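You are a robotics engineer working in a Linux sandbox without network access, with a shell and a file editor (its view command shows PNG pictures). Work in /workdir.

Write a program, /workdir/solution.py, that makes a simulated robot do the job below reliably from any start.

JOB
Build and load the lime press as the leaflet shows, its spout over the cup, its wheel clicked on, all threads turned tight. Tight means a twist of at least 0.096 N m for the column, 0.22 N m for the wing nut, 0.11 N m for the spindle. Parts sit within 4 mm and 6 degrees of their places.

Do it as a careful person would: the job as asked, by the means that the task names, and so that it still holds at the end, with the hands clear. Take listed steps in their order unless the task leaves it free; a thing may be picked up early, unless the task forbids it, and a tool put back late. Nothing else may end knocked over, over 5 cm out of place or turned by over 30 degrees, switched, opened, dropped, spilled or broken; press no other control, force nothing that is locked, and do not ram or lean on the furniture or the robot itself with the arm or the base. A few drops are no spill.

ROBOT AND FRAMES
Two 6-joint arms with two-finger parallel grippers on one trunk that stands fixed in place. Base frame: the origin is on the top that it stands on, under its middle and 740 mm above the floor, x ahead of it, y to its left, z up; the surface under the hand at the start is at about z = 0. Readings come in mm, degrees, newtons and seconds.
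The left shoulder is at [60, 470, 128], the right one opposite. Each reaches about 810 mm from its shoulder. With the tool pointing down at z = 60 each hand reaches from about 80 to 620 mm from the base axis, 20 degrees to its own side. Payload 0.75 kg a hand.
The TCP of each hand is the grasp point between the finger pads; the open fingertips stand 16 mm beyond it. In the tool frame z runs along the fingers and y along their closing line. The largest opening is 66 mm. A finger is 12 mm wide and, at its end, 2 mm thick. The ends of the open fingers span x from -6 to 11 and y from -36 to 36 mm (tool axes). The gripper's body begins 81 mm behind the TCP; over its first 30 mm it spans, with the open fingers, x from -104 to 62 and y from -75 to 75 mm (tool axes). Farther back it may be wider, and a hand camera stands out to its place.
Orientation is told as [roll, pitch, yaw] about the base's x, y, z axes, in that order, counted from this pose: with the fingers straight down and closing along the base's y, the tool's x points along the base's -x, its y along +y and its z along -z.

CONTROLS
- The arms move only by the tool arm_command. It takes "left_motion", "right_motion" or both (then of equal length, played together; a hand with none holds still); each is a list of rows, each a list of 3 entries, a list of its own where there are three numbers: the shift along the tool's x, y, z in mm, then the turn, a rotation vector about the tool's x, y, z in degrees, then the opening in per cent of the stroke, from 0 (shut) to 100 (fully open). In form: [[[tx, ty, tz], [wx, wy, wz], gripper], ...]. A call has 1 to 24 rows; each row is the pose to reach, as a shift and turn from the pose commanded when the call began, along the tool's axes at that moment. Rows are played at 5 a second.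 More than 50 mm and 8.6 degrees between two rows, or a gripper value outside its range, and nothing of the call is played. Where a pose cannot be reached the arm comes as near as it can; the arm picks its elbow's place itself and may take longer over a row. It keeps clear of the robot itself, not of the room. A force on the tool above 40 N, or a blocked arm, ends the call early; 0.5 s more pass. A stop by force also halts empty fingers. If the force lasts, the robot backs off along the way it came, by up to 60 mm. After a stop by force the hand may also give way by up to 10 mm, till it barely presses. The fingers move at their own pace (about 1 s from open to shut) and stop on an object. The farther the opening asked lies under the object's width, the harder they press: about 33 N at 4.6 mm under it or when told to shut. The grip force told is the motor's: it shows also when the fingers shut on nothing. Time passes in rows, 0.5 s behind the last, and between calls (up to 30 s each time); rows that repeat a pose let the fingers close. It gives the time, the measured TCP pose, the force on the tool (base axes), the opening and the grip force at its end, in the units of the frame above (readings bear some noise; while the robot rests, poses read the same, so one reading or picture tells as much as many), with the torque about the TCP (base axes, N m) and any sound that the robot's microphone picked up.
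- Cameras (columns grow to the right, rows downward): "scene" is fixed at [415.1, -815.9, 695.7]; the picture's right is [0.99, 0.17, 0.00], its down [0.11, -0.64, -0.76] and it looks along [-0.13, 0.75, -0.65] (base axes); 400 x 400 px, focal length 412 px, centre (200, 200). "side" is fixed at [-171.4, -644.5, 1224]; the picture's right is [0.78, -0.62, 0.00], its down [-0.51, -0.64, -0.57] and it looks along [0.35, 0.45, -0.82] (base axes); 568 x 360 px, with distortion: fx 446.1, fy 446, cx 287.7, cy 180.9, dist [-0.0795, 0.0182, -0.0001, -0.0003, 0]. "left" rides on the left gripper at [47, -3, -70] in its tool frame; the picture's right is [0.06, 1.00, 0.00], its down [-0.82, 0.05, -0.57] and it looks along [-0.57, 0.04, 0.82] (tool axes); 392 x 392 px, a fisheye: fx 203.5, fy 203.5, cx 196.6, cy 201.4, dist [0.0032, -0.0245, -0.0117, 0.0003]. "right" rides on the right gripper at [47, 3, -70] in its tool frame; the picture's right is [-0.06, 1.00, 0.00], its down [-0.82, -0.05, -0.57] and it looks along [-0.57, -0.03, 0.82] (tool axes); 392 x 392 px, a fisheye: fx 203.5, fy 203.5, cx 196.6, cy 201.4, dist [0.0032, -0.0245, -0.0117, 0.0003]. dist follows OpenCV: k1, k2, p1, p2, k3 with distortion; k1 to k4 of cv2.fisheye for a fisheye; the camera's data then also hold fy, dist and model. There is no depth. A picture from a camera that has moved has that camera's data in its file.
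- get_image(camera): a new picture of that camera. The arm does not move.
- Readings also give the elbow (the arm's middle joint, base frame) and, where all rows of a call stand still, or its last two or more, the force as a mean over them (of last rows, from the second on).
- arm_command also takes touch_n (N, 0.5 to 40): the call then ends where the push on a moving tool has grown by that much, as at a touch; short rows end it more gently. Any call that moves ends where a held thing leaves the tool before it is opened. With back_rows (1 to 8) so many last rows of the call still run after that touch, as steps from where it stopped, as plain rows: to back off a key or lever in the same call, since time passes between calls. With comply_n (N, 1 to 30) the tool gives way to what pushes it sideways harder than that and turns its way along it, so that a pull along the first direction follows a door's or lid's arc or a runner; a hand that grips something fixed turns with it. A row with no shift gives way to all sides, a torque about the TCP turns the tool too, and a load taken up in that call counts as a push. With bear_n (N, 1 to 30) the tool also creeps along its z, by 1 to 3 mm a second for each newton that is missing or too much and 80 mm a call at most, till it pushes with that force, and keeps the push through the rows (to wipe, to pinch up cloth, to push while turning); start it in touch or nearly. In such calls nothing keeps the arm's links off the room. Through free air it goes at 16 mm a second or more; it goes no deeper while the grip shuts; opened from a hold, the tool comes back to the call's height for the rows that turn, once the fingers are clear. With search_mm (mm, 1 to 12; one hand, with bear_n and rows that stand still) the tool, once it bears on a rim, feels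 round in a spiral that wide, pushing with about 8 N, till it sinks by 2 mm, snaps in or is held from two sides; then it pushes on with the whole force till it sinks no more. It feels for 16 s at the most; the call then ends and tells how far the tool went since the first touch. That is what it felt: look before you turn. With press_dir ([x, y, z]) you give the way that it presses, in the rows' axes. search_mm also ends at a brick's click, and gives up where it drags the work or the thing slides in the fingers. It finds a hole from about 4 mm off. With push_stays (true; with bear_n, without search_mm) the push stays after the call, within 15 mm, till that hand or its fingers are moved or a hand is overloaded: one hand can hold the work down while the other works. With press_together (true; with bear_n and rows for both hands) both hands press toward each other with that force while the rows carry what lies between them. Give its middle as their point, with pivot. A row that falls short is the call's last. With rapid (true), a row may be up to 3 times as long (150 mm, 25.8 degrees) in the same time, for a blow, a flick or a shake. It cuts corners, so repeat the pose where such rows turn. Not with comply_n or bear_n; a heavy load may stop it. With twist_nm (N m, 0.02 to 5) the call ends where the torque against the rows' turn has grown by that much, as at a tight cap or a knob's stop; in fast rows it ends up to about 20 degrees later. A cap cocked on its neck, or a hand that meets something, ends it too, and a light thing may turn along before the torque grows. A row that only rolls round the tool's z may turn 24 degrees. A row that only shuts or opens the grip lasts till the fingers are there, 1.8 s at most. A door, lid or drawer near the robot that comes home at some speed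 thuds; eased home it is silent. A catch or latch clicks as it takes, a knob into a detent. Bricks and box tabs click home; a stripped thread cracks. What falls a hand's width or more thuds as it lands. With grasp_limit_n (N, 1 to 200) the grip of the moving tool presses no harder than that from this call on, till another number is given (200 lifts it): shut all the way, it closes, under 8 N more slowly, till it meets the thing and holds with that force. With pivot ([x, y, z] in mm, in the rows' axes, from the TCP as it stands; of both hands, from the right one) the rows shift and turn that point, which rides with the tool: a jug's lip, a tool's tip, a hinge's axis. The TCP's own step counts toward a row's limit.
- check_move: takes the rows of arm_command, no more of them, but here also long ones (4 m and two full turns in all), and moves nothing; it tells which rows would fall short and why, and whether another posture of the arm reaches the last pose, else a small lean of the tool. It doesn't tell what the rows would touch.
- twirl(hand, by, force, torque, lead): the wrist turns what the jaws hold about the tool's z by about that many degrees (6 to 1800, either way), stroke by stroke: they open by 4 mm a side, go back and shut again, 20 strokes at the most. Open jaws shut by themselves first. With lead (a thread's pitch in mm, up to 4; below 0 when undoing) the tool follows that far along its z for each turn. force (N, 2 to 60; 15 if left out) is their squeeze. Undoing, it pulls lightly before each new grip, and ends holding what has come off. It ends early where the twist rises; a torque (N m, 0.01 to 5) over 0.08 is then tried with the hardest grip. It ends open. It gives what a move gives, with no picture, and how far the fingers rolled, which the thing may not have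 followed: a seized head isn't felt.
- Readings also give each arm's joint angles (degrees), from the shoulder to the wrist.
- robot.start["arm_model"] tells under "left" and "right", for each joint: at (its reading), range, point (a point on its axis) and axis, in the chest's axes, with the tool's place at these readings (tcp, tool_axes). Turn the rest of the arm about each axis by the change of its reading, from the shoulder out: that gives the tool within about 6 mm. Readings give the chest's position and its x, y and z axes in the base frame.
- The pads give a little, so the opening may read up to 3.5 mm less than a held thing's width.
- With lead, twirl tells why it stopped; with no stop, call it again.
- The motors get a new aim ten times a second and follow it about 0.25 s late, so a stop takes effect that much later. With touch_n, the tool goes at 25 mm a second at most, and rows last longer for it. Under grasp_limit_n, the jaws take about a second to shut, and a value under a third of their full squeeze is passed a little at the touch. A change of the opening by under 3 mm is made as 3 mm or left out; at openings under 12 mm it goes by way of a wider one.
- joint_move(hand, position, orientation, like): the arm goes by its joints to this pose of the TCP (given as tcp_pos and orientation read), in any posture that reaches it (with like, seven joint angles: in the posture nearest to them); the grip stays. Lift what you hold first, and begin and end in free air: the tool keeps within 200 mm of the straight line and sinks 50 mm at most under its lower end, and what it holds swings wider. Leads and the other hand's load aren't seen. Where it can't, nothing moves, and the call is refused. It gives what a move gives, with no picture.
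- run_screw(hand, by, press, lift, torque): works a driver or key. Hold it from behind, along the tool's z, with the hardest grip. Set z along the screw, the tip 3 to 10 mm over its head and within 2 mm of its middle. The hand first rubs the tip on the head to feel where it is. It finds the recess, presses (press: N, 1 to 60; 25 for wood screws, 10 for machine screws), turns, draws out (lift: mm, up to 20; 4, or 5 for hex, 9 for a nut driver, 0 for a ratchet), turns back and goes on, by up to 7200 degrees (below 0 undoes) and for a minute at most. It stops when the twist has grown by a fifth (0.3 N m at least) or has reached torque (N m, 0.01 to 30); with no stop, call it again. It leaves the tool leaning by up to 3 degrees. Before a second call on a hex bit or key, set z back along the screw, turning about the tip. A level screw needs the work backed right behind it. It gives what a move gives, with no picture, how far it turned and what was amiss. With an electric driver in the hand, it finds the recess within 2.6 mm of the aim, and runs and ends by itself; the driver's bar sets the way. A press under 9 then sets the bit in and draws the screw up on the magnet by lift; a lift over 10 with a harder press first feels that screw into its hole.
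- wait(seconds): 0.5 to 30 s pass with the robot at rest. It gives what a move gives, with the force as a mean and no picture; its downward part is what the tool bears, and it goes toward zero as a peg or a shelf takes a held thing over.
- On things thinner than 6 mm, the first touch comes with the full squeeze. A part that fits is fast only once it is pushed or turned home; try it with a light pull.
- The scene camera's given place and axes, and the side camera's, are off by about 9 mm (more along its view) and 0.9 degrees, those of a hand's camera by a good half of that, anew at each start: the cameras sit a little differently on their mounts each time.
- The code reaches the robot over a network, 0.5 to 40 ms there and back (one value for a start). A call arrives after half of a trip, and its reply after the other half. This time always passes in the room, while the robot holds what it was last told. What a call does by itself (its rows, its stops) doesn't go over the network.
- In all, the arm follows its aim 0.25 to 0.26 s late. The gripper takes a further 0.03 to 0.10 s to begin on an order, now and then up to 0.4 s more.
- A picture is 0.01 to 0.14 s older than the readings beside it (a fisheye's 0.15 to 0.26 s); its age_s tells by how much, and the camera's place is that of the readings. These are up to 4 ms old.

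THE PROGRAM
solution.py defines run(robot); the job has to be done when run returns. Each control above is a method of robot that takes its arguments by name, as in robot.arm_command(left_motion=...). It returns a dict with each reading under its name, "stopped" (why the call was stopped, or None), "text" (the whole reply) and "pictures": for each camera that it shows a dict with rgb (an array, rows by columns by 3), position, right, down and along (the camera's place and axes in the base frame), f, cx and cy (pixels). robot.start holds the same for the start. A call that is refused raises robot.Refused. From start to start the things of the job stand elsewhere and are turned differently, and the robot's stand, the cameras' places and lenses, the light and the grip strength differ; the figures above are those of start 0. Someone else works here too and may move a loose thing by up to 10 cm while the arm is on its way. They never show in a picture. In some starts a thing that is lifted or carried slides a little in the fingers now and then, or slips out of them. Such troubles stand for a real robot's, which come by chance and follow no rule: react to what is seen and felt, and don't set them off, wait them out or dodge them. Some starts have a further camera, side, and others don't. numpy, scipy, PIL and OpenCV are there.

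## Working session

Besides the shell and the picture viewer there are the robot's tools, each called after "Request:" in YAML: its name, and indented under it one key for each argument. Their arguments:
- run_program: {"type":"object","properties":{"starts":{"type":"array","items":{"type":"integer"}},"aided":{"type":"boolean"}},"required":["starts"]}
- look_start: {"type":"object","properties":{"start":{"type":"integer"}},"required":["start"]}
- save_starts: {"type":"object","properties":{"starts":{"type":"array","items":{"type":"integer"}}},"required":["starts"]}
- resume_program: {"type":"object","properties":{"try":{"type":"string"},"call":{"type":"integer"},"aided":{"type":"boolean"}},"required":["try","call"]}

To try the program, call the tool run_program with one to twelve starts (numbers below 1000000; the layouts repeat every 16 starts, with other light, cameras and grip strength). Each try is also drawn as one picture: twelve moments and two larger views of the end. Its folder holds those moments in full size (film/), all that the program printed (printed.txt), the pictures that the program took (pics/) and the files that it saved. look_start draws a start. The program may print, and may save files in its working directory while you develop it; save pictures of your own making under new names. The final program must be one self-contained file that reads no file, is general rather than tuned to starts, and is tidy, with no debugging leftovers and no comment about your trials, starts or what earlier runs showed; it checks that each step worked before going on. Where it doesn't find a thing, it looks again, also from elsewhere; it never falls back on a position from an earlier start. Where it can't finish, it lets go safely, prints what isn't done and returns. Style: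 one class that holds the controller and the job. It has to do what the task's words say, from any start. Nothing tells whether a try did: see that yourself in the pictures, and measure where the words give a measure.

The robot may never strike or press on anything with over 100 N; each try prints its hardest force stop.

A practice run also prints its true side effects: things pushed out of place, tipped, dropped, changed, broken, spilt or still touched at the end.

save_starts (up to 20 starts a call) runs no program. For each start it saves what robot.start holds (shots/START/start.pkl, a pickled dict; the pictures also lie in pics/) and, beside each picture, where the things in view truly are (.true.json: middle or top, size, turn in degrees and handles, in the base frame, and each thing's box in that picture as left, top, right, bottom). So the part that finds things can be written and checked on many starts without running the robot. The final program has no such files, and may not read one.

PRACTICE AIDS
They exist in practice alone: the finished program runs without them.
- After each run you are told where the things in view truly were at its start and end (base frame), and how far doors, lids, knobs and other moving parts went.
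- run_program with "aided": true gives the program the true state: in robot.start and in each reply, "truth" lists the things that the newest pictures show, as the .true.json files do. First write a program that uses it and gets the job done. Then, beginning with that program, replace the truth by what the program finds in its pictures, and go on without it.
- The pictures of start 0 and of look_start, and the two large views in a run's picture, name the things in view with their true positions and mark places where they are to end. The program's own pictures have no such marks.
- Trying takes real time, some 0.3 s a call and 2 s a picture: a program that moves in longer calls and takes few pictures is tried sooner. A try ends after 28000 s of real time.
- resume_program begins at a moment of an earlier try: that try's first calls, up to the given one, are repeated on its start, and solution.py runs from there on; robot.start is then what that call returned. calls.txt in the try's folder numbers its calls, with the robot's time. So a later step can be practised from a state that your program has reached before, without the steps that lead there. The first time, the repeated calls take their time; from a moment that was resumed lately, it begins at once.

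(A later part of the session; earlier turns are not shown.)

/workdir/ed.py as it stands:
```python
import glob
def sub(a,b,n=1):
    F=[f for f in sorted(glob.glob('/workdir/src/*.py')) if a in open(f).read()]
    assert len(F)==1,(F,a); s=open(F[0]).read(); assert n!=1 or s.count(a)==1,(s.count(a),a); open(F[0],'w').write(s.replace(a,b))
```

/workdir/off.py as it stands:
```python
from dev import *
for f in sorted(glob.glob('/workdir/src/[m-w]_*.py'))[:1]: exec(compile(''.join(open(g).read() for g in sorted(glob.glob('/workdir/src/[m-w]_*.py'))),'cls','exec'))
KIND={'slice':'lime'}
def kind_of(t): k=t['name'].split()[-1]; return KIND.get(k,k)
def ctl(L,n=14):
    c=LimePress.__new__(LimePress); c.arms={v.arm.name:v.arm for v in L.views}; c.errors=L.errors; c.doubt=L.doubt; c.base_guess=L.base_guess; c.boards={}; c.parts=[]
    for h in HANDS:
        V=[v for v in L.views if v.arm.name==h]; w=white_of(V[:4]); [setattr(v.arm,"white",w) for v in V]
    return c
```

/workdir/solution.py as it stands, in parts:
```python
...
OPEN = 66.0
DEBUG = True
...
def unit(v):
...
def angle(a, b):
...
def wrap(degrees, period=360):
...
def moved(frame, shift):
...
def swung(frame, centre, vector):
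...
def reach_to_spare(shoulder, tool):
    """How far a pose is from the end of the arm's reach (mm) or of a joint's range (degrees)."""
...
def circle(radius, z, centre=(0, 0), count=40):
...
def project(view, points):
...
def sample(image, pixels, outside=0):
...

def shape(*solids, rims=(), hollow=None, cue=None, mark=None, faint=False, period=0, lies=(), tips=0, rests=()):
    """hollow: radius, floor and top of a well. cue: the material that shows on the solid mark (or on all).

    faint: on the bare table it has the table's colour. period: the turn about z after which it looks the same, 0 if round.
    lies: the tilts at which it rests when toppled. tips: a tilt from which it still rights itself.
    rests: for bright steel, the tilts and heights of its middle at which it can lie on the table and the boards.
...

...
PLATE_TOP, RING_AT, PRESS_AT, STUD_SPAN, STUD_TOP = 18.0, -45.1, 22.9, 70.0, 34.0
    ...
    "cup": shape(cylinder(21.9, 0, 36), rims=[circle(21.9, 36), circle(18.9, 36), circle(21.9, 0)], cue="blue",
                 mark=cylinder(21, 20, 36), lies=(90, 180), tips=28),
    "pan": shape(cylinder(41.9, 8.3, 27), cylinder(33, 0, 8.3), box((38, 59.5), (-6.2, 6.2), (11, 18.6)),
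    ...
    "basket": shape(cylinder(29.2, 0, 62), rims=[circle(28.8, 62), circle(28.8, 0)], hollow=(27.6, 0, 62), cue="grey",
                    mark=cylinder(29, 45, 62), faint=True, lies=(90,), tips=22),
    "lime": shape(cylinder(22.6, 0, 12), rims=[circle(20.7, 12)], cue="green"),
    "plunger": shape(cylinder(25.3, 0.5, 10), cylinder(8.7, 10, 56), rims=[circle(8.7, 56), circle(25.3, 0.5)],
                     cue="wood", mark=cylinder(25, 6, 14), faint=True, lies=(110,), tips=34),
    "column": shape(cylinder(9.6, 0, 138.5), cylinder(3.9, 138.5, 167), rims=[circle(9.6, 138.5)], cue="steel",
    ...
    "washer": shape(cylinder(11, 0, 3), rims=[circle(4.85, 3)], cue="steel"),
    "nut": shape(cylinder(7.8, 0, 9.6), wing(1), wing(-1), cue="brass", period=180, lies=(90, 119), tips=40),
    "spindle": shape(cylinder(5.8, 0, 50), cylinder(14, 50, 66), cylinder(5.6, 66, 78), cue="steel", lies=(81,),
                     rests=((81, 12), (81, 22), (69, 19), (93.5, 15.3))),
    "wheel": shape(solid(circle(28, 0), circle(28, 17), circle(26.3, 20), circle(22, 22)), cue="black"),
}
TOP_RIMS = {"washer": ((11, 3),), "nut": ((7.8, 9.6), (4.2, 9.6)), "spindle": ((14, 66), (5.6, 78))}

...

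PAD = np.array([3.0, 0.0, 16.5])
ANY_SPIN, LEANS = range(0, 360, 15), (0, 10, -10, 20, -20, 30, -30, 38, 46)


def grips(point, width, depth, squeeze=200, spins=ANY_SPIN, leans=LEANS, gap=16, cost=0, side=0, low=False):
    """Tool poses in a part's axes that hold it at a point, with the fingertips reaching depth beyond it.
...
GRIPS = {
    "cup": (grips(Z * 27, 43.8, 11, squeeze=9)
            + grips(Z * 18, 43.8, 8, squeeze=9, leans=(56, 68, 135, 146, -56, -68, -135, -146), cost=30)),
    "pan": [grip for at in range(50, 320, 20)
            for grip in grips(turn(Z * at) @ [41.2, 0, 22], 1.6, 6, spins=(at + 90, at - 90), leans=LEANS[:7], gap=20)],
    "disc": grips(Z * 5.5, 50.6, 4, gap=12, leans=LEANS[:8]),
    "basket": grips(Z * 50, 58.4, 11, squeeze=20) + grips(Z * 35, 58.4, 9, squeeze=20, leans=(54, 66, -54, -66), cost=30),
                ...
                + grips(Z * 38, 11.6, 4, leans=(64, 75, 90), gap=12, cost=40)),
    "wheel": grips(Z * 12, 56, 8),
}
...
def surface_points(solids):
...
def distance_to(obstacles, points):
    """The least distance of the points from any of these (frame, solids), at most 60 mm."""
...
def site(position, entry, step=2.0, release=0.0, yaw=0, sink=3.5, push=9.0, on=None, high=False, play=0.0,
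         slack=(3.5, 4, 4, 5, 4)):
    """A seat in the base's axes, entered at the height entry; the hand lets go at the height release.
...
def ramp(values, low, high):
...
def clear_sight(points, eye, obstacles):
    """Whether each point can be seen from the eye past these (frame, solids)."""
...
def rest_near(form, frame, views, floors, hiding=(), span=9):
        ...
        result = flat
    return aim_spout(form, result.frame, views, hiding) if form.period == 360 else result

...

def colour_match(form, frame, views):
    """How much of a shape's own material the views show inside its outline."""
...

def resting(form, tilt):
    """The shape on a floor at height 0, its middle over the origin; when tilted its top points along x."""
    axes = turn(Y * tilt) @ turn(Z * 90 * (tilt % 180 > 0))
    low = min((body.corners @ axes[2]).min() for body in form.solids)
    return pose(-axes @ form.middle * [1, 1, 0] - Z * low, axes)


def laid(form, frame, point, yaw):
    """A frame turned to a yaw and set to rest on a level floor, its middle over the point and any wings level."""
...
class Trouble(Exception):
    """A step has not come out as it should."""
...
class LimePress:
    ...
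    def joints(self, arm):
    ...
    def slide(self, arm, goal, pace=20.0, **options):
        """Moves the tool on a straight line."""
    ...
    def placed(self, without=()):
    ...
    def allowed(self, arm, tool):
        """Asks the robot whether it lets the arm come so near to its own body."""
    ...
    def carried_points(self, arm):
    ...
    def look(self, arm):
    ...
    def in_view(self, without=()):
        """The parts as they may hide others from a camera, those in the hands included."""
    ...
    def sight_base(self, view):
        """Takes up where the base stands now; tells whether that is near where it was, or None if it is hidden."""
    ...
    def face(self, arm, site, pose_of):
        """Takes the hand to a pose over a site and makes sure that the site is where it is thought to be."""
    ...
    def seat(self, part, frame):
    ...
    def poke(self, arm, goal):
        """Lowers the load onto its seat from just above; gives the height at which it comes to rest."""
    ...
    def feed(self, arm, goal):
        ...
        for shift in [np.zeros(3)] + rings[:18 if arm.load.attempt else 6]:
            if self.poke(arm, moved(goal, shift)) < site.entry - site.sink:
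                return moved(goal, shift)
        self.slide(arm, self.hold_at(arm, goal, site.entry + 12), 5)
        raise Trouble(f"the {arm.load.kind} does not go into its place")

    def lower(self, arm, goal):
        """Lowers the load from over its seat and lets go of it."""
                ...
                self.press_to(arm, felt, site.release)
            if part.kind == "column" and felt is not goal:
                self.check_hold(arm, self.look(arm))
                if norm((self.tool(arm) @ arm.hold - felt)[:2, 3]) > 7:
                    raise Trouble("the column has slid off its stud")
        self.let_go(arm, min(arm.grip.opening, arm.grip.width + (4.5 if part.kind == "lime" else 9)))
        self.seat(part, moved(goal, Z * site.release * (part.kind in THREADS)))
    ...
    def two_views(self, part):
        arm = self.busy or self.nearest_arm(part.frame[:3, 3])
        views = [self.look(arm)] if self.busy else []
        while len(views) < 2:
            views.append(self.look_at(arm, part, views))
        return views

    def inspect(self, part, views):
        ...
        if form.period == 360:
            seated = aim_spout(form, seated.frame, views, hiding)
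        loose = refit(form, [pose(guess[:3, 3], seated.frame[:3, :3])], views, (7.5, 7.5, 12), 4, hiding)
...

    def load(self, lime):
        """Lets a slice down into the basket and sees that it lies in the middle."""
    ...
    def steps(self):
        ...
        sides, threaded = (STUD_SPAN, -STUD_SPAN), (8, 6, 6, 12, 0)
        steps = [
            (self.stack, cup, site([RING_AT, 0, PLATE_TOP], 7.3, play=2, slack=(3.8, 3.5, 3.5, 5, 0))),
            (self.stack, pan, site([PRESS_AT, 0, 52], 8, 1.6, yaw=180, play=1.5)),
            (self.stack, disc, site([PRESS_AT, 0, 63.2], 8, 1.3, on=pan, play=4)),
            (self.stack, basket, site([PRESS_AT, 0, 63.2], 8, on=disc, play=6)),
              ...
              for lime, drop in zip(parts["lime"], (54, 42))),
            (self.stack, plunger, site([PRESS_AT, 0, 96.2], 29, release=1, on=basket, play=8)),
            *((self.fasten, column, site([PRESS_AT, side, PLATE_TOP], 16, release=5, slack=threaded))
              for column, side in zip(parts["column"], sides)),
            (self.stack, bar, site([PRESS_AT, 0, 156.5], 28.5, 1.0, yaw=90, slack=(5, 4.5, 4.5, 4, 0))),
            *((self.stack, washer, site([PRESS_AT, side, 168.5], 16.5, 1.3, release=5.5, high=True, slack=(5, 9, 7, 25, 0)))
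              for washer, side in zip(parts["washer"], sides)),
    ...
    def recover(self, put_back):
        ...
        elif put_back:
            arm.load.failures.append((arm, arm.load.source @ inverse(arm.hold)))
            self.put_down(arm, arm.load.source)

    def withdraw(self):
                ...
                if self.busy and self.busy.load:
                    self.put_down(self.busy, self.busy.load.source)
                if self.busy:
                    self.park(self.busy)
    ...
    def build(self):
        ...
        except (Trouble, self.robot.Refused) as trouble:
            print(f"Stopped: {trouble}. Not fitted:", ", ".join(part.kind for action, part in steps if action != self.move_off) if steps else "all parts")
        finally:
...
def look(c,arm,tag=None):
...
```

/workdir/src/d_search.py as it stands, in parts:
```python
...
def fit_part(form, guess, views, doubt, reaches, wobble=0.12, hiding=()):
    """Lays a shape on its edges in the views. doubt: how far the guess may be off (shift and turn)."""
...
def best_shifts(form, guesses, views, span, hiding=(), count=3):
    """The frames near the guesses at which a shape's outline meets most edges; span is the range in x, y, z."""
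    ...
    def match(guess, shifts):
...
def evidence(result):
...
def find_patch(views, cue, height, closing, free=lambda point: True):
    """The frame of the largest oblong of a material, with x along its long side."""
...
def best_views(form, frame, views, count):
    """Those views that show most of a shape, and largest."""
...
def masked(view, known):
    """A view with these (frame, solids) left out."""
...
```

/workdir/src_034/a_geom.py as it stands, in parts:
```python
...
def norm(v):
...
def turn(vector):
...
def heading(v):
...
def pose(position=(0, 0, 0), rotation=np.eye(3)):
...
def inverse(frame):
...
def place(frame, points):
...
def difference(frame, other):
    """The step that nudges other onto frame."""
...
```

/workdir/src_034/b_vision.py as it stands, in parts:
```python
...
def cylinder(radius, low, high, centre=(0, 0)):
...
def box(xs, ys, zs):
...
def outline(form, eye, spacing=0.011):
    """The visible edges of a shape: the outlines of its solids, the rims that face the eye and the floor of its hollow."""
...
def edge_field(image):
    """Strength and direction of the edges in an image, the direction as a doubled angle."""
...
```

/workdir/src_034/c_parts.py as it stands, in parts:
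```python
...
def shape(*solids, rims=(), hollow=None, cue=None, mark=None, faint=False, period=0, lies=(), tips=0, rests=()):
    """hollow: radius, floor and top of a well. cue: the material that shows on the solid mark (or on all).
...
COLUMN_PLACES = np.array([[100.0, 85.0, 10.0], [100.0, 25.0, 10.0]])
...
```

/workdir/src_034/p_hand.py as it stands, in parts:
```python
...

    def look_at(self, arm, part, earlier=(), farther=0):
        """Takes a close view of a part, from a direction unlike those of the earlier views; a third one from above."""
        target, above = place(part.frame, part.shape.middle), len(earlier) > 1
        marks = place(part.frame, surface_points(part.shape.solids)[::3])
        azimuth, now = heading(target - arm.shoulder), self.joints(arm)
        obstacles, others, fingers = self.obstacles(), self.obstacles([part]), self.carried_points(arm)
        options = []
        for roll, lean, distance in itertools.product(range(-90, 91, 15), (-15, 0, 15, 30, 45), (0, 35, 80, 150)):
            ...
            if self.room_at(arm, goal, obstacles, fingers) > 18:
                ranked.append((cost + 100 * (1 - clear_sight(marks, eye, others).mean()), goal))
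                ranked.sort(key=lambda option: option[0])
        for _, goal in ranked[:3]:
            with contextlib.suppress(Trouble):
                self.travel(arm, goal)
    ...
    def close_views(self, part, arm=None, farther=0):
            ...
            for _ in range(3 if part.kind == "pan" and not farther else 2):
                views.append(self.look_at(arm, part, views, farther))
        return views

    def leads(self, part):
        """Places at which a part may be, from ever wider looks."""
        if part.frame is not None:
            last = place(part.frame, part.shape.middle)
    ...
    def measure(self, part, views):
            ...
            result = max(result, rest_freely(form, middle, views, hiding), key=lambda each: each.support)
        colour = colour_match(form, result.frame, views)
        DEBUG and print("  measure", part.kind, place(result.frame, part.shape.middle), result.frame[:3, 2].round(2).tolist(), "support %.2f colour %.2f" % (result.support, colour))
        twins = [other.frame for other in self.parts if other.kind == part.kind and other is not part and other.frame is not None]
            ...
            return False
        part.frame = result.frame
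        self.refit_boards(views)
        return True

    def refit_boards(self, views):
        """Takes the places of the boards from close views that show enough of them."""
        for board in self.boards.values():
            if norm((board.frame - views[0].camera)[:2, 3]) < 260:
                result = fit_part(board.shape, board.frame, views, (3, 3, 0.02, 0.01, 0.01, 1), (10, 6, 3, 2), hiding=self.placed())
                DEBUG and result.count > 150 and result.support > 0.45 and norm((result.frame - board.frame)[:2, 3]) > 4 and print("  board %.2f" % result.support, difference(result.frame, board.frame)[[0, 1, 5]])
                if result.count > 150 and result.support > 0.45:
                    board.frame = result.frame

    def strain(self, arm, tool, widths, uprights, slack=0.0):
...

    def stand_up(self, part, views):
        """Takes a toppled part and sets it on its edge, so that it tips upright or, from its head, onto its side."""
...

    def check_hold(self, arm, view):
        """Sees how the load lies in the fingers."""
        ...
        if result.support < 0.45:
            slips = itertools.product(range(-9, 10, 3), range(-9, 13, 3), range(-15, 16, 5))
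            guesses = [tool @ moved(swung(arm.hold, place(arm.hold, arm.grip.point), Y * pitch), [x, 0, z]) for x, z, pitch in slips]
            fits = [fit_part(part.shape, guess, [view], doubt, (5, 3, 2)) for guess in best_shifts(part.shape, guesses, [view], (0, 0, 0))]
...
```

View /workdir/v/s.png

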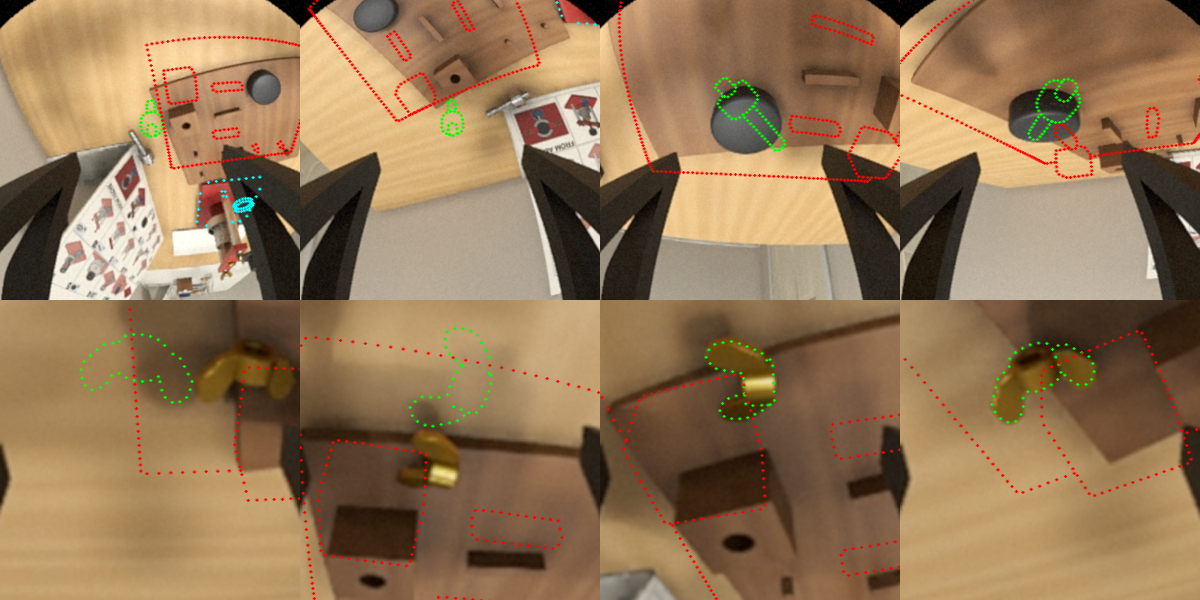

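```bash
cd /workdir; python3 - <<'E'
import glob,re,collections
C=collections.Counter()
for f in sorted(glob.glob('/workdir/runs/03[0134]_start*/printed.txt')):
    L=open(f).read().split('\n'); out=[]
    for i,l in enumerate(L):
        m=re.match(r'the (\w+) has slipped',l)
        if m and not L[i-1].startswith('DROP'):
            C[m[1]]+=1; nxt=next((x for x in L[i:] if x.startswith('  plan '+m[1]) or x.startswith('TRUE') or 'stand up' in x or 'FAILED' in x),''); j=L.index(nxt,i) if nxt else i
            ms=[x for x in L[i:j] if x.startswith('  measure')]
            z=re.findall(r'\[(.*?)\]',ms[-1]) if ms else ['','']
            out.append('%s(z%s up%s)'%(m[1],z[0].split()[-1] if z[0] else '',z[1].split(',')[-1]))
    if out: print(f.split('/')[-2],' '.join(out))
print(C)
E
```

```text
030_start1 nut(z10.9 up 1.0)
030_start10 nut(z29.8 up 0.01)
030_start14 nut(z7.7 up -0.49)
031_start13 nut(z10.1 up 0.01)
031_start14 nut(z188.9 up 1.0)
031_start4 nut(z12. up 1.0)
031_start6 nut(z7.6 up 0.0)
031_start7 cup(z30.7 up 1.0)
033_start16 basket(z35.2 up 0.94)
033_start17 plunger(z39.7 up 1.0)
033_start20 column(z95.9 up 1.0)
033_start23 spindle(z19.1 up 0.36)
033_start24 nut(z17.8 up -0.5)
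033_start25 basket(z40.9 up 1.0)
033_start27 basket(z39.3 up 1.0)
033_start30 column(z103.5 up 1.0)
033_start31 lime(z7.3 up 1.0)
034_start33 wheel(z21.8 up 1.0) wheel(z27.1 up 0.81)
Counter({'nut': 8, 'basket': 3, 'column': 2, 'wheel': 2, 'cup': 1, 'plunger': 1, 'spindle': 1, 'lime': 1})
```

```bash
cd /workdir
python3 - <<'E'
from ed import sub
sub('''def best_shifts(form, guesses, views, span, hiding=(), count=3):
    """The frames near the guesses at which a shape's outline meets most edges; span is the range in x, y, z."""
    axes = [np.arange(-(half // 1.5), half // 1.5 + 1) * 1.5 for half in span]''','''def best_shifts(form, guesses, views, span, hiding=(), count=3, step=1.5):
    """The frames near the guesses at which a shape's outline meets most edges; span is the range in x, y, z."""
    axes = [np.arange(-(half // step), half // step + 1) * step for half in span]''')
sub('''        eye, field = view.camera[:3, 3], edge_field(view.image) * (view.blocked == 0)[..., None]
        for guess, score in zip(guesses, scores):
            edges = place(guess, outline(form, place(inverse(guess), eye), spacing=0.016))''','''        eye, field = view.camera[:3, 3], edge_field(view.image) * (view.blocked == 0)[..., None]
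        field = cv2.GaussianBlur(field, (0, 0), step / 2) if step > 2 else field
        for guess, score in zip(guesses, scores):
            edges = place(guess, outline(form, place(inverse(guess), eye), spacing=0.016 * step / 1.5))''')
sub('''def aim_spout(form, frame, views, hiding=()):''','''def fit_board(form, frame, views, span, swing, hiding=()):
    """Fits a board near a frame; where it does not lie there, up to span and swing degrees from it."""
    fits = [fit_part(form, frame, views, (5, 5, 0.02, 0.01, 0.01, 2), (10, 6, 3, 2), 0.2, hiding)]
    if fits[0].support < 0.5 and fits[0].count > 150:
        guesses = [frame @ pose(rotation=turn(Z * yaw)) for yaw in np.arange(-swing, swing + 1, 1.5)]
        fits += [fit_part(form, guess, views, (3, 3, 0.02, 0.01, 0.01, 1), (6, 3, 2), 0.2, hiding)
                 for guess in best_shifts(form, guesses, [masked(view, hiding) for view in views], (span, span, 0), count=2, step=3)]
    return max(fits, key=evidence)


def aim_spout(form, frame, views, hiding=()):''')
sub('''BOARD = shape(''','''FULL_TRAY = shape(*TRAY.solids, box((16, 46), (-88, 88), (22, 34)), *(cylinder(9.6, 10, 148.5, at[:2]) for at in COLUMN_PLACES),
                  cue="tray", mark=TRAY.solids[0])
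BOARD = shape(''')
sub('''             *(cylinder(4, 10, 25, (x, 88)) for x in (-95, -35)), cue="tray")''','''             *(cylinder(4, 10, 25, (x, 88)) for x in (-95, -35)))''')
sub('''        for kind, form, closing in (("board", BOARD, 4), ("tray", TRAY, 11)):
            patch = find_patch(views, form.cue, 10, closing, self.is_free)
            if patch is not None:
                guesses = [patch @ pose(rotation=turn(Z * yaw)) for yaw in (0, 90, 180, 270)]
                fits = [fit_part(form, guess, best_views(form, guess, views, 4), (10, 10, 0.3, 0.1, 0.1, 4),
                                 (12, 8, 4, 2.5), 0.25) for guess in guesses]
                self.boards[kind] = Data(frame=max(fits, key=lambda result: result.support).frame, shape=form)
''','''        for kind, form, full, closing in (("board", BOARD, BOARD, 4), ("tray", TRAY, FULL_TRAY, 11)):
            patch = find_patch(views, full.cue, 10, closing, self.is_free)
            if patch is not None:
                showing = best_views(full, patch, views, 4)
                fits = [fit_board(full, patch @ pose(rotation=turn(Z * yaw)), showing, 75, 6) for yaw in (0, 90, 180, 270)]
                self.boards[kind] = Data(frame=max(fits, key=evidence).frame, shape=form)
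''')
E
cat > t67.py <<'E'
from t52 import *
for d in sorted(glob.glob('runs/03[34]_start*'))[int(sys.argv[1])::2]:
    run=d[5:]; L=load(run); S=pickle.load(open(f'runs/{run}/states.pkl','rb')); c=state(run,min(S)); V=L.views[:14]
    for v in V: v.arm=c.arms[v.arm.name]
    V=[c.aligned(v) for v in V]; c.started=False; parts,c.parts=c.parts,[]; s=run
    for k,full,cl in (('tray',FULL_TRAY,11),('board',BOARD,4)):
        t=time.time(); patch=find_patch(V,full.cue,10,cl,c.is_free); showing=best_views(full,patch,V,4)
        fits = [fit_board(full, patch @ pose(rotation=turn(Z * yaw)), showing, 75, 6) for yaw in (0, 90, 180, 270)]
        f=max(fits,key=evidence); s+=' %s %.2f %s %d %.0fs |'%(sorted([int(evidence(r)) for r in fits])[:0:-1],f.support,f.frame[:2,3].round(),round(heading(f.frame[:3,0])),time.time()-t)
    print(s,flush=True)
E
python3 t67.py 0 > o1.txt & python3 t67.py 1 > o2.txt; wait; sort o1.txt o2.txt
```

```text
033_start16 [613, 94, -66] 0.75 [ 326. -285.] 1 4s | [302, 295, 169] 0.73 [324. 229.] -179 0s |
033_start17 [753, 100, -197] 0.71 [ 370. -282.] 0 5s | [332, 331, 137] 0.77 [369. 229.] 0 1s |
033_start18 [435, 23, -132] 0.58 [ 312. -292.] -4 4s | [298, 297, 145] 0.72 [320. 223.] 180 0s |
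033_start20 [548, 118, -16] 0.73 [ 364. -185.] -4 4s | [320, 319, 153] 0.80 [380. 321.] 179 1s |
033_start21 [514, 56, -135] 0.63 [ 373. -236.] 0 4s | [345, 343, 145] 0.80 [381. 266.] -4 1s |
033_start23 [657, 144, -27] 0.78 [ 369. -364.] 4 3s | [307, 303, 139] 0.78 [368. 175.] -180 0s |
033_start24 [553, 105, -115] 0.68 [ 379. -248.] -3 4s | [400, 395, 166] 0.83 [360. 271.] -179 1s |
033_start25 [535, 83, -178] 0.65 [ 311. -304.] 0 4s | [307, 301, 115] 0.75 [315. 227.] 178 1s |
033_start27 [547, 34, -310] 0.62 [ 372. -256.] 1 4s | [313, 313, 154] 0.75 [369. 273.] 180 1s |
033_start28 [461, 52, -116] 0.62 [ 323. -288.] 0 3s | [279, 275, 162] 0.69 [323. 225.] 0 1s |
033_start30 [640, 157, -133] 0.71 [ 370. -343.] 4 3s | [265, 264, 126] 0.75 [372. 178.] 0 1s |
033_start31 [807, 163, -140] 0.80 [ 371. -242.] -1 4s | [309, 304, 163] 0.75 [371. 276.] 0 0s |
034_start32 [522, 66, -92] 0.69 [ 326. -285.] 1 3s | [285, 283, 109] 0.71 [324. 230.] -179 1s |
034_start33 [575, 55, -171] 0.65 [ 372. -283.] 0 4s | [286, 279, 138] 0.77 [370. 229.] 0 1s |
034_start34 [585, 89, -72] 0.69 [ 312. -292.] -4 4s | [316, 316, 156] 0.74 [320. 223.] 0 0s |
034_start35 [760, 132, -138] 0.72 [ 367. -234.] 0 4s | [418, 417, 254] 0.84 [380. 264.] 179 1s |
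034_start36 [351, 70, -122] 0.57 [ 365. -186.] -4 3s | [342, 340, 119] 0.83 [379. 322.] -1 1s |
034_start37 [642, 99, -73] 0.74 [ 373. -236.] 0 4s | [349, 347, 149] 0.80 [382. 266.] -4 1s |
034_start38 [581, 44, -137] 0.69 [ 368. -237.] 0 4s | [342, 341, 174] 0.78 [372. 267.] -179 1s |
034_start39 [589, 122, -42] 0.74 [ 370. -364.] 4 3s | [268, 265, 134] 0.73 [368. 177.] 0 0s |
034_start42 [605, 85, -69] 0.68 [ 369. -340.] -1 4s | [209, 207, 90] 0.66 [375. 172.] -1 1s |
034_start45 [724, 125, -67] 0.81 [ 368. -239.] 0 5s | [313, 310, 127] 0.75 [362. 265.] 1 1s |
034_start46 [645, 147, -20] 0.74 [ 371. -345.] 4 4s | [261, 258, 149] 0.73 [373. 178.] 0 1s |
034_start47 [759, 137, -185] 0.76 [ 371. -242.] -1 4s | [331, 329, 168] 0.78 [370. 277.] 0 0s |
```

```bash
cd /workdir && cat > t66.py <<'E'
from t52 import *
for run in sys.argv[1:]:
    L=load(run); S=pickle.load(open(f'runs/{run}/states.pkl','rb')); c=state(run,min(S)); V=L.views; out=[]; N=[0,0]
    if run=='034_start45': c.boards['tray'].frame=pose([368,-239,0])
    for i,(a,b) in enumerate(zip(V,V[1:])):
      for k,bd in c.boards.items():
        f=bd.frame
        if a.tag==b.tag=='look_at' and V[i+2 if i+2<len(V) else i].tag!='look_at' and norm((f-a.camera)[:2,3])<260 and a.n<1500:
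            hiding=[(fr,SHAPES[k].solids) for k,fr in b.parts if fr is not None]+[(c.base(),BASE.solids)]
            t=time.time(); r=fit_board(bd.shape,f,[a,b],66,21,hiding); slow=time.time()-t>0.6; N[0]+=1; N[1]+=slow; d=difference(r.frame,f)[[0,1,5]]
            if norm(d)>8 and r.support>0.36: out.append('%s n%d %.2f %d %s'%(k,a.n,r.support,r.count,d.round().astype(int).tolist()))
            if r.support>0.48 and r.count>150: bd.frame=r.frame
    print(run,N,'; '.join(out),flush=True)
E
python3 t66.py 034_start37 034_start45 034_start38 034_start32 033_start16 033_start25 > o1.txt & python3 t66.py 034_start39 034_start46 034_start34 034_start36 033_start18 033_start23 > o2.txt; wait; cat o1.txt o2.txt
```

```text
034_start37 [28, 2] tray n767 0.58 642 [-9, 16, 4]; tray n1148 0.61 727 [0, 9, 2]
034_start45 [18, 2] tray n516 0.62 538 [41, 20, 0]
034_start38 [19, 1] board n387 0.85 168 [0, -11, 0]; board n499 0.97 498 [-1, 11, 0]; tray n722 0.66 613 [-9, 27, 7]
034_start32 [31, 1] 
033_start16 [11, 0] 
033_start25 [14, 0] board n270 0.82 346 [9, 3, 0]; board n302 0.86 429 [-10, -3, 0]; tray n1465 0.82 323 [6, 10, -3]
034_start39 [21, 1] board n309 0.84 357 [9, 1, 0]; board n442 0.85 249 [-9, 4, 0]; tray n765 0.66 575 [-12, 41, 10]
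034_start46 [19, 1] board n141 0.77 307 [-4, -9, -1]; tray n1026 0.71 588 [-8, 25, 7]
034_start34 [23, 0] board n336 0.97 506 [-9, -2, 0]; board n670 0.84 106 [2, 8, 0]; board n706 0.78 83 [2, 9, 0]; board n742 0.70 77 [1, 13, 0]; board n778 0.69 69 [2, 13, 0]; board n814 0.69 73 [2, 13, 0]
034_start36 [23, 0] 
033_start18 [17, 1] 
033_start23 [17, 0] 
```

```bash
cd /workdir && python3 - <<'E'
from ed import sub
# boards
sub('''    def refit_boards(self, views):
        """Takes the places of the boards from close views that show enough of them."""
        for board in self.boards.values():
            if norm((board.frame - views[0].camera)[:2, 3]) < 260:
                result = fit_part(board.shape, board.frame, views, (3, 3, 0.02, 0.01, 0.01, 1), (10, 6, 3, 2), hiding=self.placed())
                DEBUG and result.count > 150 and result.support > 0.45 and norm((result.frame - board.frame)[:2, 3]) > 4 and print("  board %.2f" % result.support, difference(result.frame, board.frame)[[0, 1, 5]])
                if result.count > 150 and result.support > 0.45:
                    board.frame = result.frame
''','''    def refit_board(self, board, views):
        """Takes the place of a board from close views that show enough of it; what lies on it goes along."""
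        result = fit_board(board.shape, board.frame, views, 66, 21, self.placed() + [(self.base(), BASE.solids)])
        if result.count < 150 or result.support < 0.48:
            return
        shift, plate = result.frame @ inverse(board.frame), [(board.frame, board.shape.solids[:1])]
        DEBUG and norm((result.frame - board.frame)[:2, 3]) > 12 and print("  board %.2f" % result.support, difference(result.frame, board.frame)[[0, 1, 5]])
        for part in self.parts:
            if part.frame is not None and norm((shift @ part.frame - part.frame)[:2, 3]) > 14:
                if distance_to(plate, np.array([[*place(part.frame, part.shape.middle)[:2], 5]])) < 0:
                    part.frame = shift @ part.frame
        board.frame = result.frame
''')
sub('''        part.frame = result.frame
        self.refit_boards(views)
        return True
''','''        part.frame = result.frame
        return True
''')
sub('''                views.append(self.look_at(arm, part, views, farther))
        return views
''','''                views.append(self.look_at(arm, part, views, farther))
        for board in self.boards.values():
            if views and norm((board.frame - views[0].camera)[:2, 3]) < 260:
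                self.refit_board(board, views)
        return views
''')
# views
sub('''    def look_at(self, arm, part, earlier=(), farther=0):
        """Takes a close view of a part, from a direction unlike those of the earlier views; a third one from above."""
        target, above = place(part.frame, part.shape.middle), len(earlier) > 1
        marks = place(part.frame, surface_points(part.shape.solids)[::3])
        azimuth, now = heading(target - arm.shoulder), self.joints(arm)
        obstacles, others, fingers = self.obstacles(), self.obstacles([part]), self.carried_points(arm)
''','''    def share_hidden(self, part, eye):
        marks = place(part.frame, surface_points(part.shape.solids)[::3])
        return 1 - clear_sight(marks, eye, self.obstacles([part])).mean()

    def vantages(self, arm, part, earlier, farther=0):
        """The best (cost, pose) for a close view of a part from a new direction; a third view is taken from above."""
        target, above = place(part.frame, part.shape.middle), len(earlier) > 1
        azimuth, now = heading(target - arm.shoulder), self.joints(arm)
        obstacles, fingers = self.obstacles(), self.carried_points(arm)
''')
sub('''                ranked.append((cost + 100 * (1 - clear_sight(marks, eye, others).mean()), goal))
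                ranked.sort(key=lambda option: option[0])
        for _, goal in ranked[:3]:
''','''                share = self.share_hidden(part, eye)
                ranked.append((cost + 100 * share + 200 * ramp(share, 0.65, 0.95), goal))
                ranked.sort(key=lambda option: option[0])
        return ranked[:3]

    def look_at(self, arm, part, earlier, farther=0):
        for _, goal in self.vantages(arm, part, earlier, farther):
''')
sub('''        arm = self.busy or self.nearest_arm(part.frame[:3, 3])
        views = [self.look(arm)] if self.busy else []
        while len(views) < 2:
            views.append(self.look_at(arm, part, views))
        return views
''','''        """Two views of a part in the press, by the hand that is there unless the other one can see much more of it."""
        def cost(arm):
            return min((cost for cost, _ in self.vantages(arm, part, views)), default=np.inf) + 70 * (arm is not self.busy)

        views = [self.look(self.busy)] if self.busy else []
        views = [view for view in views if self.share_hidden(part, view.camera[:3, 3]) < 0.8]
        while len(views) < 2:
            arm = self.busy if self.busy and cost(self.busy) < 150 else min(self.arms.values(), key=cost)
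            views.append(self.look_at(arm, part, views))
        return views
''')
# spout
sub('''def aim_spout(form, frame, views, hiding=()):
    """Fits the pan anew after turning it so that its spout meets most edges."""
    guesses = [frame @ pose(rotation=turn(Z * yaw)) for yaw in np.arange(0, 360, 1.5)]''','''def fit_spout(form, frame, views, hiding=(), swing=180):
    """Fits the pan anew after turning it, by up to swing degrees, so that its spout meets most edges."""
    guesses = [frame @ pose(rotation=turn(Z * yaw)) for yaw in np.arange(-swing, swing, 1.5)]''')
sub("return aim_spout(form, result.frame, views, hiding) if","return fit_spout(form, result.frame, views, hiding) if")
sub("seated = aim_spout(form, seated.frame, views, hiding)","seated = fit_spout(form, seated.frame, views, hiding)")
sub('''TOP_RIMS = {''','''SPOUT, SPOUT_AT = shape(box((-7, 10.5), (-6.2, 6.2), (0, 7.6))), pose([49, 0, 11])
TOP_RIMS = {''')
sub('''    "disc": grips(Z * 5.5''','''    "spout": grips(np.array([54.5, 0, 15]), 12.4, 5, squeeze=6, spins=(0, 180), leans=range(-45, 46, 15), gap=20),
    "disc": grips(Z * 5.5''')
sub('''    def load(self, lime):''','''    def aim(self, pan):
        """Sees that the spout points at the middle of the cup, and swings it there if it does not."""
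        for count in range(3):
            views = self.two_views(Data(kind="spout", shape=SPOUT, frame=pan.frame @ SPOUT_AT))
            for view in views:
                self.sight_base(view)
            found = fit_spout(pan.shape, pan.frame, [self.aligned(view) for view in views], self.in_view([pan]), 39)
            self.seat(pan, pose(pan.frame[:3, 3], turn(Z * heading(found.frame[:3, 0]))))
            DEBUG and print("  spout %.2f %.1f" % (found.support, wrap(heading(pan.seat[:3, 0]) - 180)), near_truth(self, pan))
            if angle(pan.seat[:3, 0], pan.site.at[:3, 0]) < 2.5 + 0.5 * (count + pan.attempt):
                return
            self.swing(pan)
        raise Trouble("the spout is not over the cup")

    def swing(self, pan):
        """Turns the pan on its seat with the spout between the fingers."""
        def aimed():
            return pose(pan.frame[:3, 3], self.goal(pan)[:3, :3])

        obstacles, back = self.uprights(pan) + [(pan.frame, pan.shape.solids[:2])], pose(-Z * 35)
        options = [(grip.cost + sum(self.strain(arm, frame @ tool, (grip.opening, grip.width), obstacles)
                                    for frame in (pan.frame, aimed()) for tool in (grip.tool, grip.tool @ back)), arm, grip)
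                   for arm in self.arms.values() for grip in GRIPS["spout"]]
        cost, arm, grip = min(options, key=lambda option: option[0])
        DEBUG and print("  swing", arm.name, grip.lean, "cost %.0f" % cost)
        if cost == np.inf:
            raise Trouble("no hand can reach the spout")
        self.face(arm, pan.site, lambda: pan.frame @ grip.tool @ back)
        arm.opening = grip.opening
        self.slide(arm, pan.frame @ grip.tool @ pose(-Z * 12), 6)
        self.settle(arm, pan.frame @ grip.tool, 1.2)
        self.grip(arm, grip.width + 4.5, grasp_limit_n=grip.squeeze)
        self.settle(arm, aimed() @ grip.tool, 0.6, 2)
        self.grip(arm, grip.width)
        self.let_go(arm, grip.opening, 35)
        self.seat(pan, aimed())
        self.grip(arm, OPEN)

    def load(self, lime):''')
sub('''            (self.stack, pan, site([PRESS_AT, 0, 52], 8, 1.6, yaw=180, play=1.5)),
''','''            (self.stack, pan, pedestal),
            (self.aim, pan, pedestal),
''')
sub('''on=basket, play=8)),
''','''on=basket, play=8)),
            (self.aim, pan, pedestal),
''')
sub('''        steps = [
            (self.stack, cup''','''        pedestal = site([PRESS_AT, 0, 52], 8, 1.6, yaw=180, play=1.5, slack=(3.5, 4, 4, 5, 20))
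        steps = [
            (self.stack, cup''')
sub('''release=5.5, high=True, slack=(5, 9, 7, 25, 0)))''','''release=5.5, high=True, slack=(4.5, 7, 4.2, 25, 0)))''')
# hold between pokes
sub('''            if self.poke(arm, moved(goal, shift)) < site.entry - site.sink:
                return moved(goal, shift)
''','''            sunk = self.poke(arm, moved(goal, shift)) < site.entry - site.sink
            if arm.load.kind in SWIVELS:
                self.check_swivel(arm)
            if sunk:
                return moved(goal, shift)
''')
sub('''    def lower(self, arm, goal):''','''    def check_swivel(self, arm):
        """Makes sure that poking has not swivelled the load between the pads."""
        before = arm.hold
        self.check_hold(arm, self.look(arm))
        change = difference(arm.hold, before)
        if norm(change[:3]) > 7 or norm(change[3:]) > 14:
            raise Trouble(f"the {arm.load.kind} has swivelled in the fingers")
        arm.hold = before

    def lower(self, arm, goal):''')
sub('''            if part.kind == "column" and felt is not goal:
                self.check_hold(arm, self.look(arm))
                if norm((self.tool(arm) @ arm.hold - felt)[:2, 3]) > 7:
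                    raise Trouble("the column has slid off its stud")
''','')
sub('''PAD = np.array([3.0, 0.0, 16.5])''','''PAD = np.array([3.0, 0.0, 16.5])
# How far those parts that are prone to it may slide (mm) and swivel (degrees) between the pads.
SWIVELS = {"column": (9, 35), "washer": (3, 75)}''')
sub('''            slips = itertools.product(range(-9, 10, 3), range(-9, 13, 3), range(-15, 16, 5))
''','''            slide, swivel = SWIVELS.get(part.kind, (9, 15))
            slips = itertools.product(range(-slide, slide + 1, 3), range(-slide, slide + 4, 3), range(-swivel, swivel + 1, 5))
''')
# wheel
sub('''circle(22, 22)), cue="black"),''','''circle(22, 22)), cue="black",
                   lies=(90, 180), tips=(58, 8)),''')
sub("lies=(90, 180), tips=28)","lies=(90, 180), tips=(28, 28))")
sub("lies=(90,), tips=22)","lies=(90,), tips=(22,))")
sub("lies=(110,), tips=34)","lies=(110,), tips=(34,))")
sub("lies=(90, 119), tips=40)","lies=(90, 119), tips=(40,))")
sub("lies=(), tips=0, rests=()","lies=(), tips=(), rests=()")
sub("    lies: the tilts at which it rests when toppled. tips: a tilt from which it still rights itself.","    lies: the tilts at which it rests when toppled. tips: from how far over it still falls upright, and onto its side.")
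sub('''    "wheel": grips(Z * 12, 56, 8),''','''    "wheel": grips(Z * 12, 56, 8) + grips(Z * 10, 56, 7, leans=(60, 75, 135, 146, -60, -75, -135, -146), cost=30),''')
sub('''def colour_match(form, frame, views):''','''def socket_down(form, frame, views):
    """The frame of the wheel, turned over if the views show its dark socket in the other face."""
    votes = 0.0
    for view, (height, side) in itertools.product(views, ((0, -1), (form.height, 1))):
        middle, ring = (project(view, place(frame, np.vstack([circle(radius, height) for radius in radii])))
                        for radii in ((1, 3, 5), (12, 15, 18)))
        light = view.rgb.max(2).astype(np.float32)
        dark = np.percentile(sample(light, middle), 20) < 0.6 * np.median(sample(light, ring))
        facing = side * frame[:3, 2] @ unit(view.camera[:3, 3] - frame[:3, 3])
        votes += side * (-1 if dark else 1) * ramp(facing, 0.3, 0.6) * (sample(view.blocked, middle, 1) == 0).all()
    return frame if votes >= 0 else swung(frame, place(frame, form.middle), frame[:3, 0] * 180)


def colour_match(form, frame, views):''')
sub('''        colour = colour_match(form, result.frame, views)
''','''        if part.kind == "wheel":
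            result.frame = socket_down(form, result.frame, views)
        colour = colour_match(form, result.frame, views)
''')
s=open('src/p_hand.py').read(); a=s.index('    def stand_up(self'); b=s.index('    def check_hold(')
s=s[:a]+'''    def release_pose(self, arm, part, tool, width, places, swings, tilts):
        """The best (cost, pose of the hand) to set a part on one of these places, at one of these (tilt, cost).

        tool is the hand in the part's axes; with no swing it points away from the shoulder.
        """
        form, uprights, options = part.shape, self.uprights(part), []
        for point, swing, (tilt, cost) in itertools.product(places, swings, tilts):
            axes = turn(Z * (heading(point - arm.shoulder) + swing)) @ turn(Y * tilt) @ turn(-Z * heading(tool[:3, 2]))
            goal = on_floor(form, axes, point) @ tool
            if min(reach_to_spare(arm.shoulder, each) for each in (moved(goal, Z * 24), goal @ pose(-Z * 25))) > 2:
                options.append((self.strain(arm, goal, [width + 8], uprights) + cost, goal))
        best = sorted((option for option in options if option[0] < np.inf), key=lambda option: option[0])[:8]
        return next((option for option in best if self.allowed(arm, option[1])), (np.inf, None))

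    def tip(self, arm, frame, rest):
        """Sets the load down in a pose from which it falls to a resting tilt."""
        part, middle = arm.load, place(frame, arm.load.shape.middle)
        over = angle(frame[:3, 2], Z) - rest
        self.put_down(arm, frame, on_edge=abs(over) > 1)
        axes = turn(unit(np.cross(frame[:3, 2], Z)) * over) @ frame[:3, :3]
        part.frame, part.fallen = on_floor(part.shape, axes, np.r_[middle[:2], self.floor_under(middle)]), True

    def stand_up(self, part, views):
        """Takes a toppled part and sets it on its edge, so that it tips upright or, from its head, onto its side."""
        def release(arm, grip):
            key = rest, arm.name, *np.round(grip.tool[2], 2)
            if key not in ends:
                tilts = [(rest + share * margin, 40 * share ** 4) for share in (1, 0.92, 0.84, 0.76, 0.6, 0.3)]
                swings = (0, 35, -35) if angle(grip.tool[:3, 2], -Z) > rest + 42 else ()
                ends[key] = self.release_pose(arm, part, grip.tool, grip.width, places[arm.name], swings, tilts)
            return ends[key]

        if not part.shape.tips or part.frame[2, 2] > 0.6:
            return False
        places, ends = {arm.name: self.open_places(part, arm)[:50] for arm in self.arms.values()}, {}
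        for rest, margin in zip((0, 90), part.shape.tips[:1 + (part.frame[2, 2] < -0.4)]):
            plan = self.best_grip(part, lambda arm, grip: release(arm, grip)[0])
            if plan:
                goal = release(plan.arm, plan.grip)[1] @ inverse(plan.grip.tool)
                DEBUG and print("  stand up at", goal[:3, 3], "tilt %.0f" % angle(goal[:3, 2], Z), "tool", release(plan.arm, plan.grip)[1][2, :3] * 10)
                self.tip(self.lift(self.grasp(part, plan, views)), goal, rest)
                return True
        return False

    def put_back(self, arm):
        """Sets the load on an open place, as upright as the hand can hold it there; a lifted basket goes back to its seat."""
        part, tool = arm.load, None
        part.failures.append((arm, part.source @ inverse(arm.hold)))
        if part.kind != "basket" or norm((part.source - self.goal(part))[:2, 3]) > 12:
            tilts = [(tilt, 30 * (tilt > 0) + (90 - tilt if part.shape.gleams and tilt else tilt)) for tilt in range(0, 91, 15)]
            tool = self.release_pose(arm, part, inverse(arm.hold), arm.grip.width, self.open_places(part, arm)[:40:4],
                                     range(0, 360, 45), tilts)[1]
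        if tool is None:
            return self.put_down(arm, part.source)
        frame = tool @ arm.hold
        DEBUG and print("  put back at", frame[:3, 3], "tilt %.0f" % angle(frame[:3, 2], Z))
        self.tip(arm, frame, part.shape.lies[0] if part.shape.lies and angle(frame[:3, 2], Z) > max(part.shape.tips[:1] or [5]) else 0)

'''+s[b:]
open('src/p_hand.py','w').write(s)
sub('''def resting(form, tilt):
    """The shape on a floor at height 0, its middle over the origin; when tilted its top points along x."""
    axes = turn(Y * tilt) @ turn(Z * 90 * (tilt % 180 > 0))
    low = min((body.corners @ axes[2]).min() for body in form.solids)
    return pose(-axes @ form.middle * [1, 1, 0] - Z * low, axes)
''','''def on_floor(form, axes, point):
    """The frame with these axes in which a shape touches a level floor, its middle over a point of that floor."""
    low = min((body.corners @ axes[2]).min() for body in form.solids)
    return pose(point - axes @ form.middle * [1, 1, 0] - Z * low, axes)


def resting(form, tilt):
    """The shape on a floor at height 0, its middle over the origin; when tilted its top points along x."""
    return on_floor(form, turn(Y * tilt) @ turn(Z * 90 * (tilt % 180 > 0)), np.zeros(3))
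''')
sub('''    low = min((body.corners @ axes[2]).min() for body in form.solids)
    return pose(point - axes @ form.middle * [1, 1, 0] - Z * low, axes)


def likely''','''    return on_floor(form, axes, point)


def likely''')
sub('''            arm.load.failures.append((arm, arm.load.source @ inverse(arm.hold)))
            self.put_down(arm, arm.load.source)
''','''            self.put_back(arm)
''')
sub('''                    self.put_down(self.busy, self.busy.load.source)
''','''                    self.put_back(self.busy)
''')
sub('''if action != self.move_off) if steps''','''if action not in (self.move_off, self.aim)) if steps''')
E
./build.sh ex_full.py && python3 lint.py solution.py | grep -v "unused local\|bad call shape"; cat t64.py
```

```text
unused globals ['STUD_TOP', 'say', 'P', 'run']
dup []
no attr was 2022
no attr was 2022
unused methods ['__init__', 'build']
clash set()
from off import *
from t52 import state
def near_truth(c,p): return ''
for run,mk,kind,idx,src in (('033_start20',384,'column',(84,85),(470,-100)),('033_start30',448,'column',(86,87),(465,-251)),('033_start16',184,'basket',(44,45),(445,132))):
    L=load(run); c=state(run,mk); part=min([p for p in c.parts if p.kind==kind],key=lambda p:norm(p.frame[:2,3]-src)); part.fallen=True
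    c.allowed=lambda *a:True
    V=[L.views[i] for i in idx]; t=time.time(); F=c.spot(part,V); print([place(f,part.shape.middle).round() for f in F[:3]],time.time()-t)
    for part.frame in F[:3][::-1]:
        t=time.time(); print(c.measure(part,V),'%.0fs'%(time.time()-t))
    t=time.time(); p=c.plan(part); print(p and (p.arm.name,p.grip.lean,p.grip.point,p.cost,p.tool[:3,2]),time.time()-t)
```

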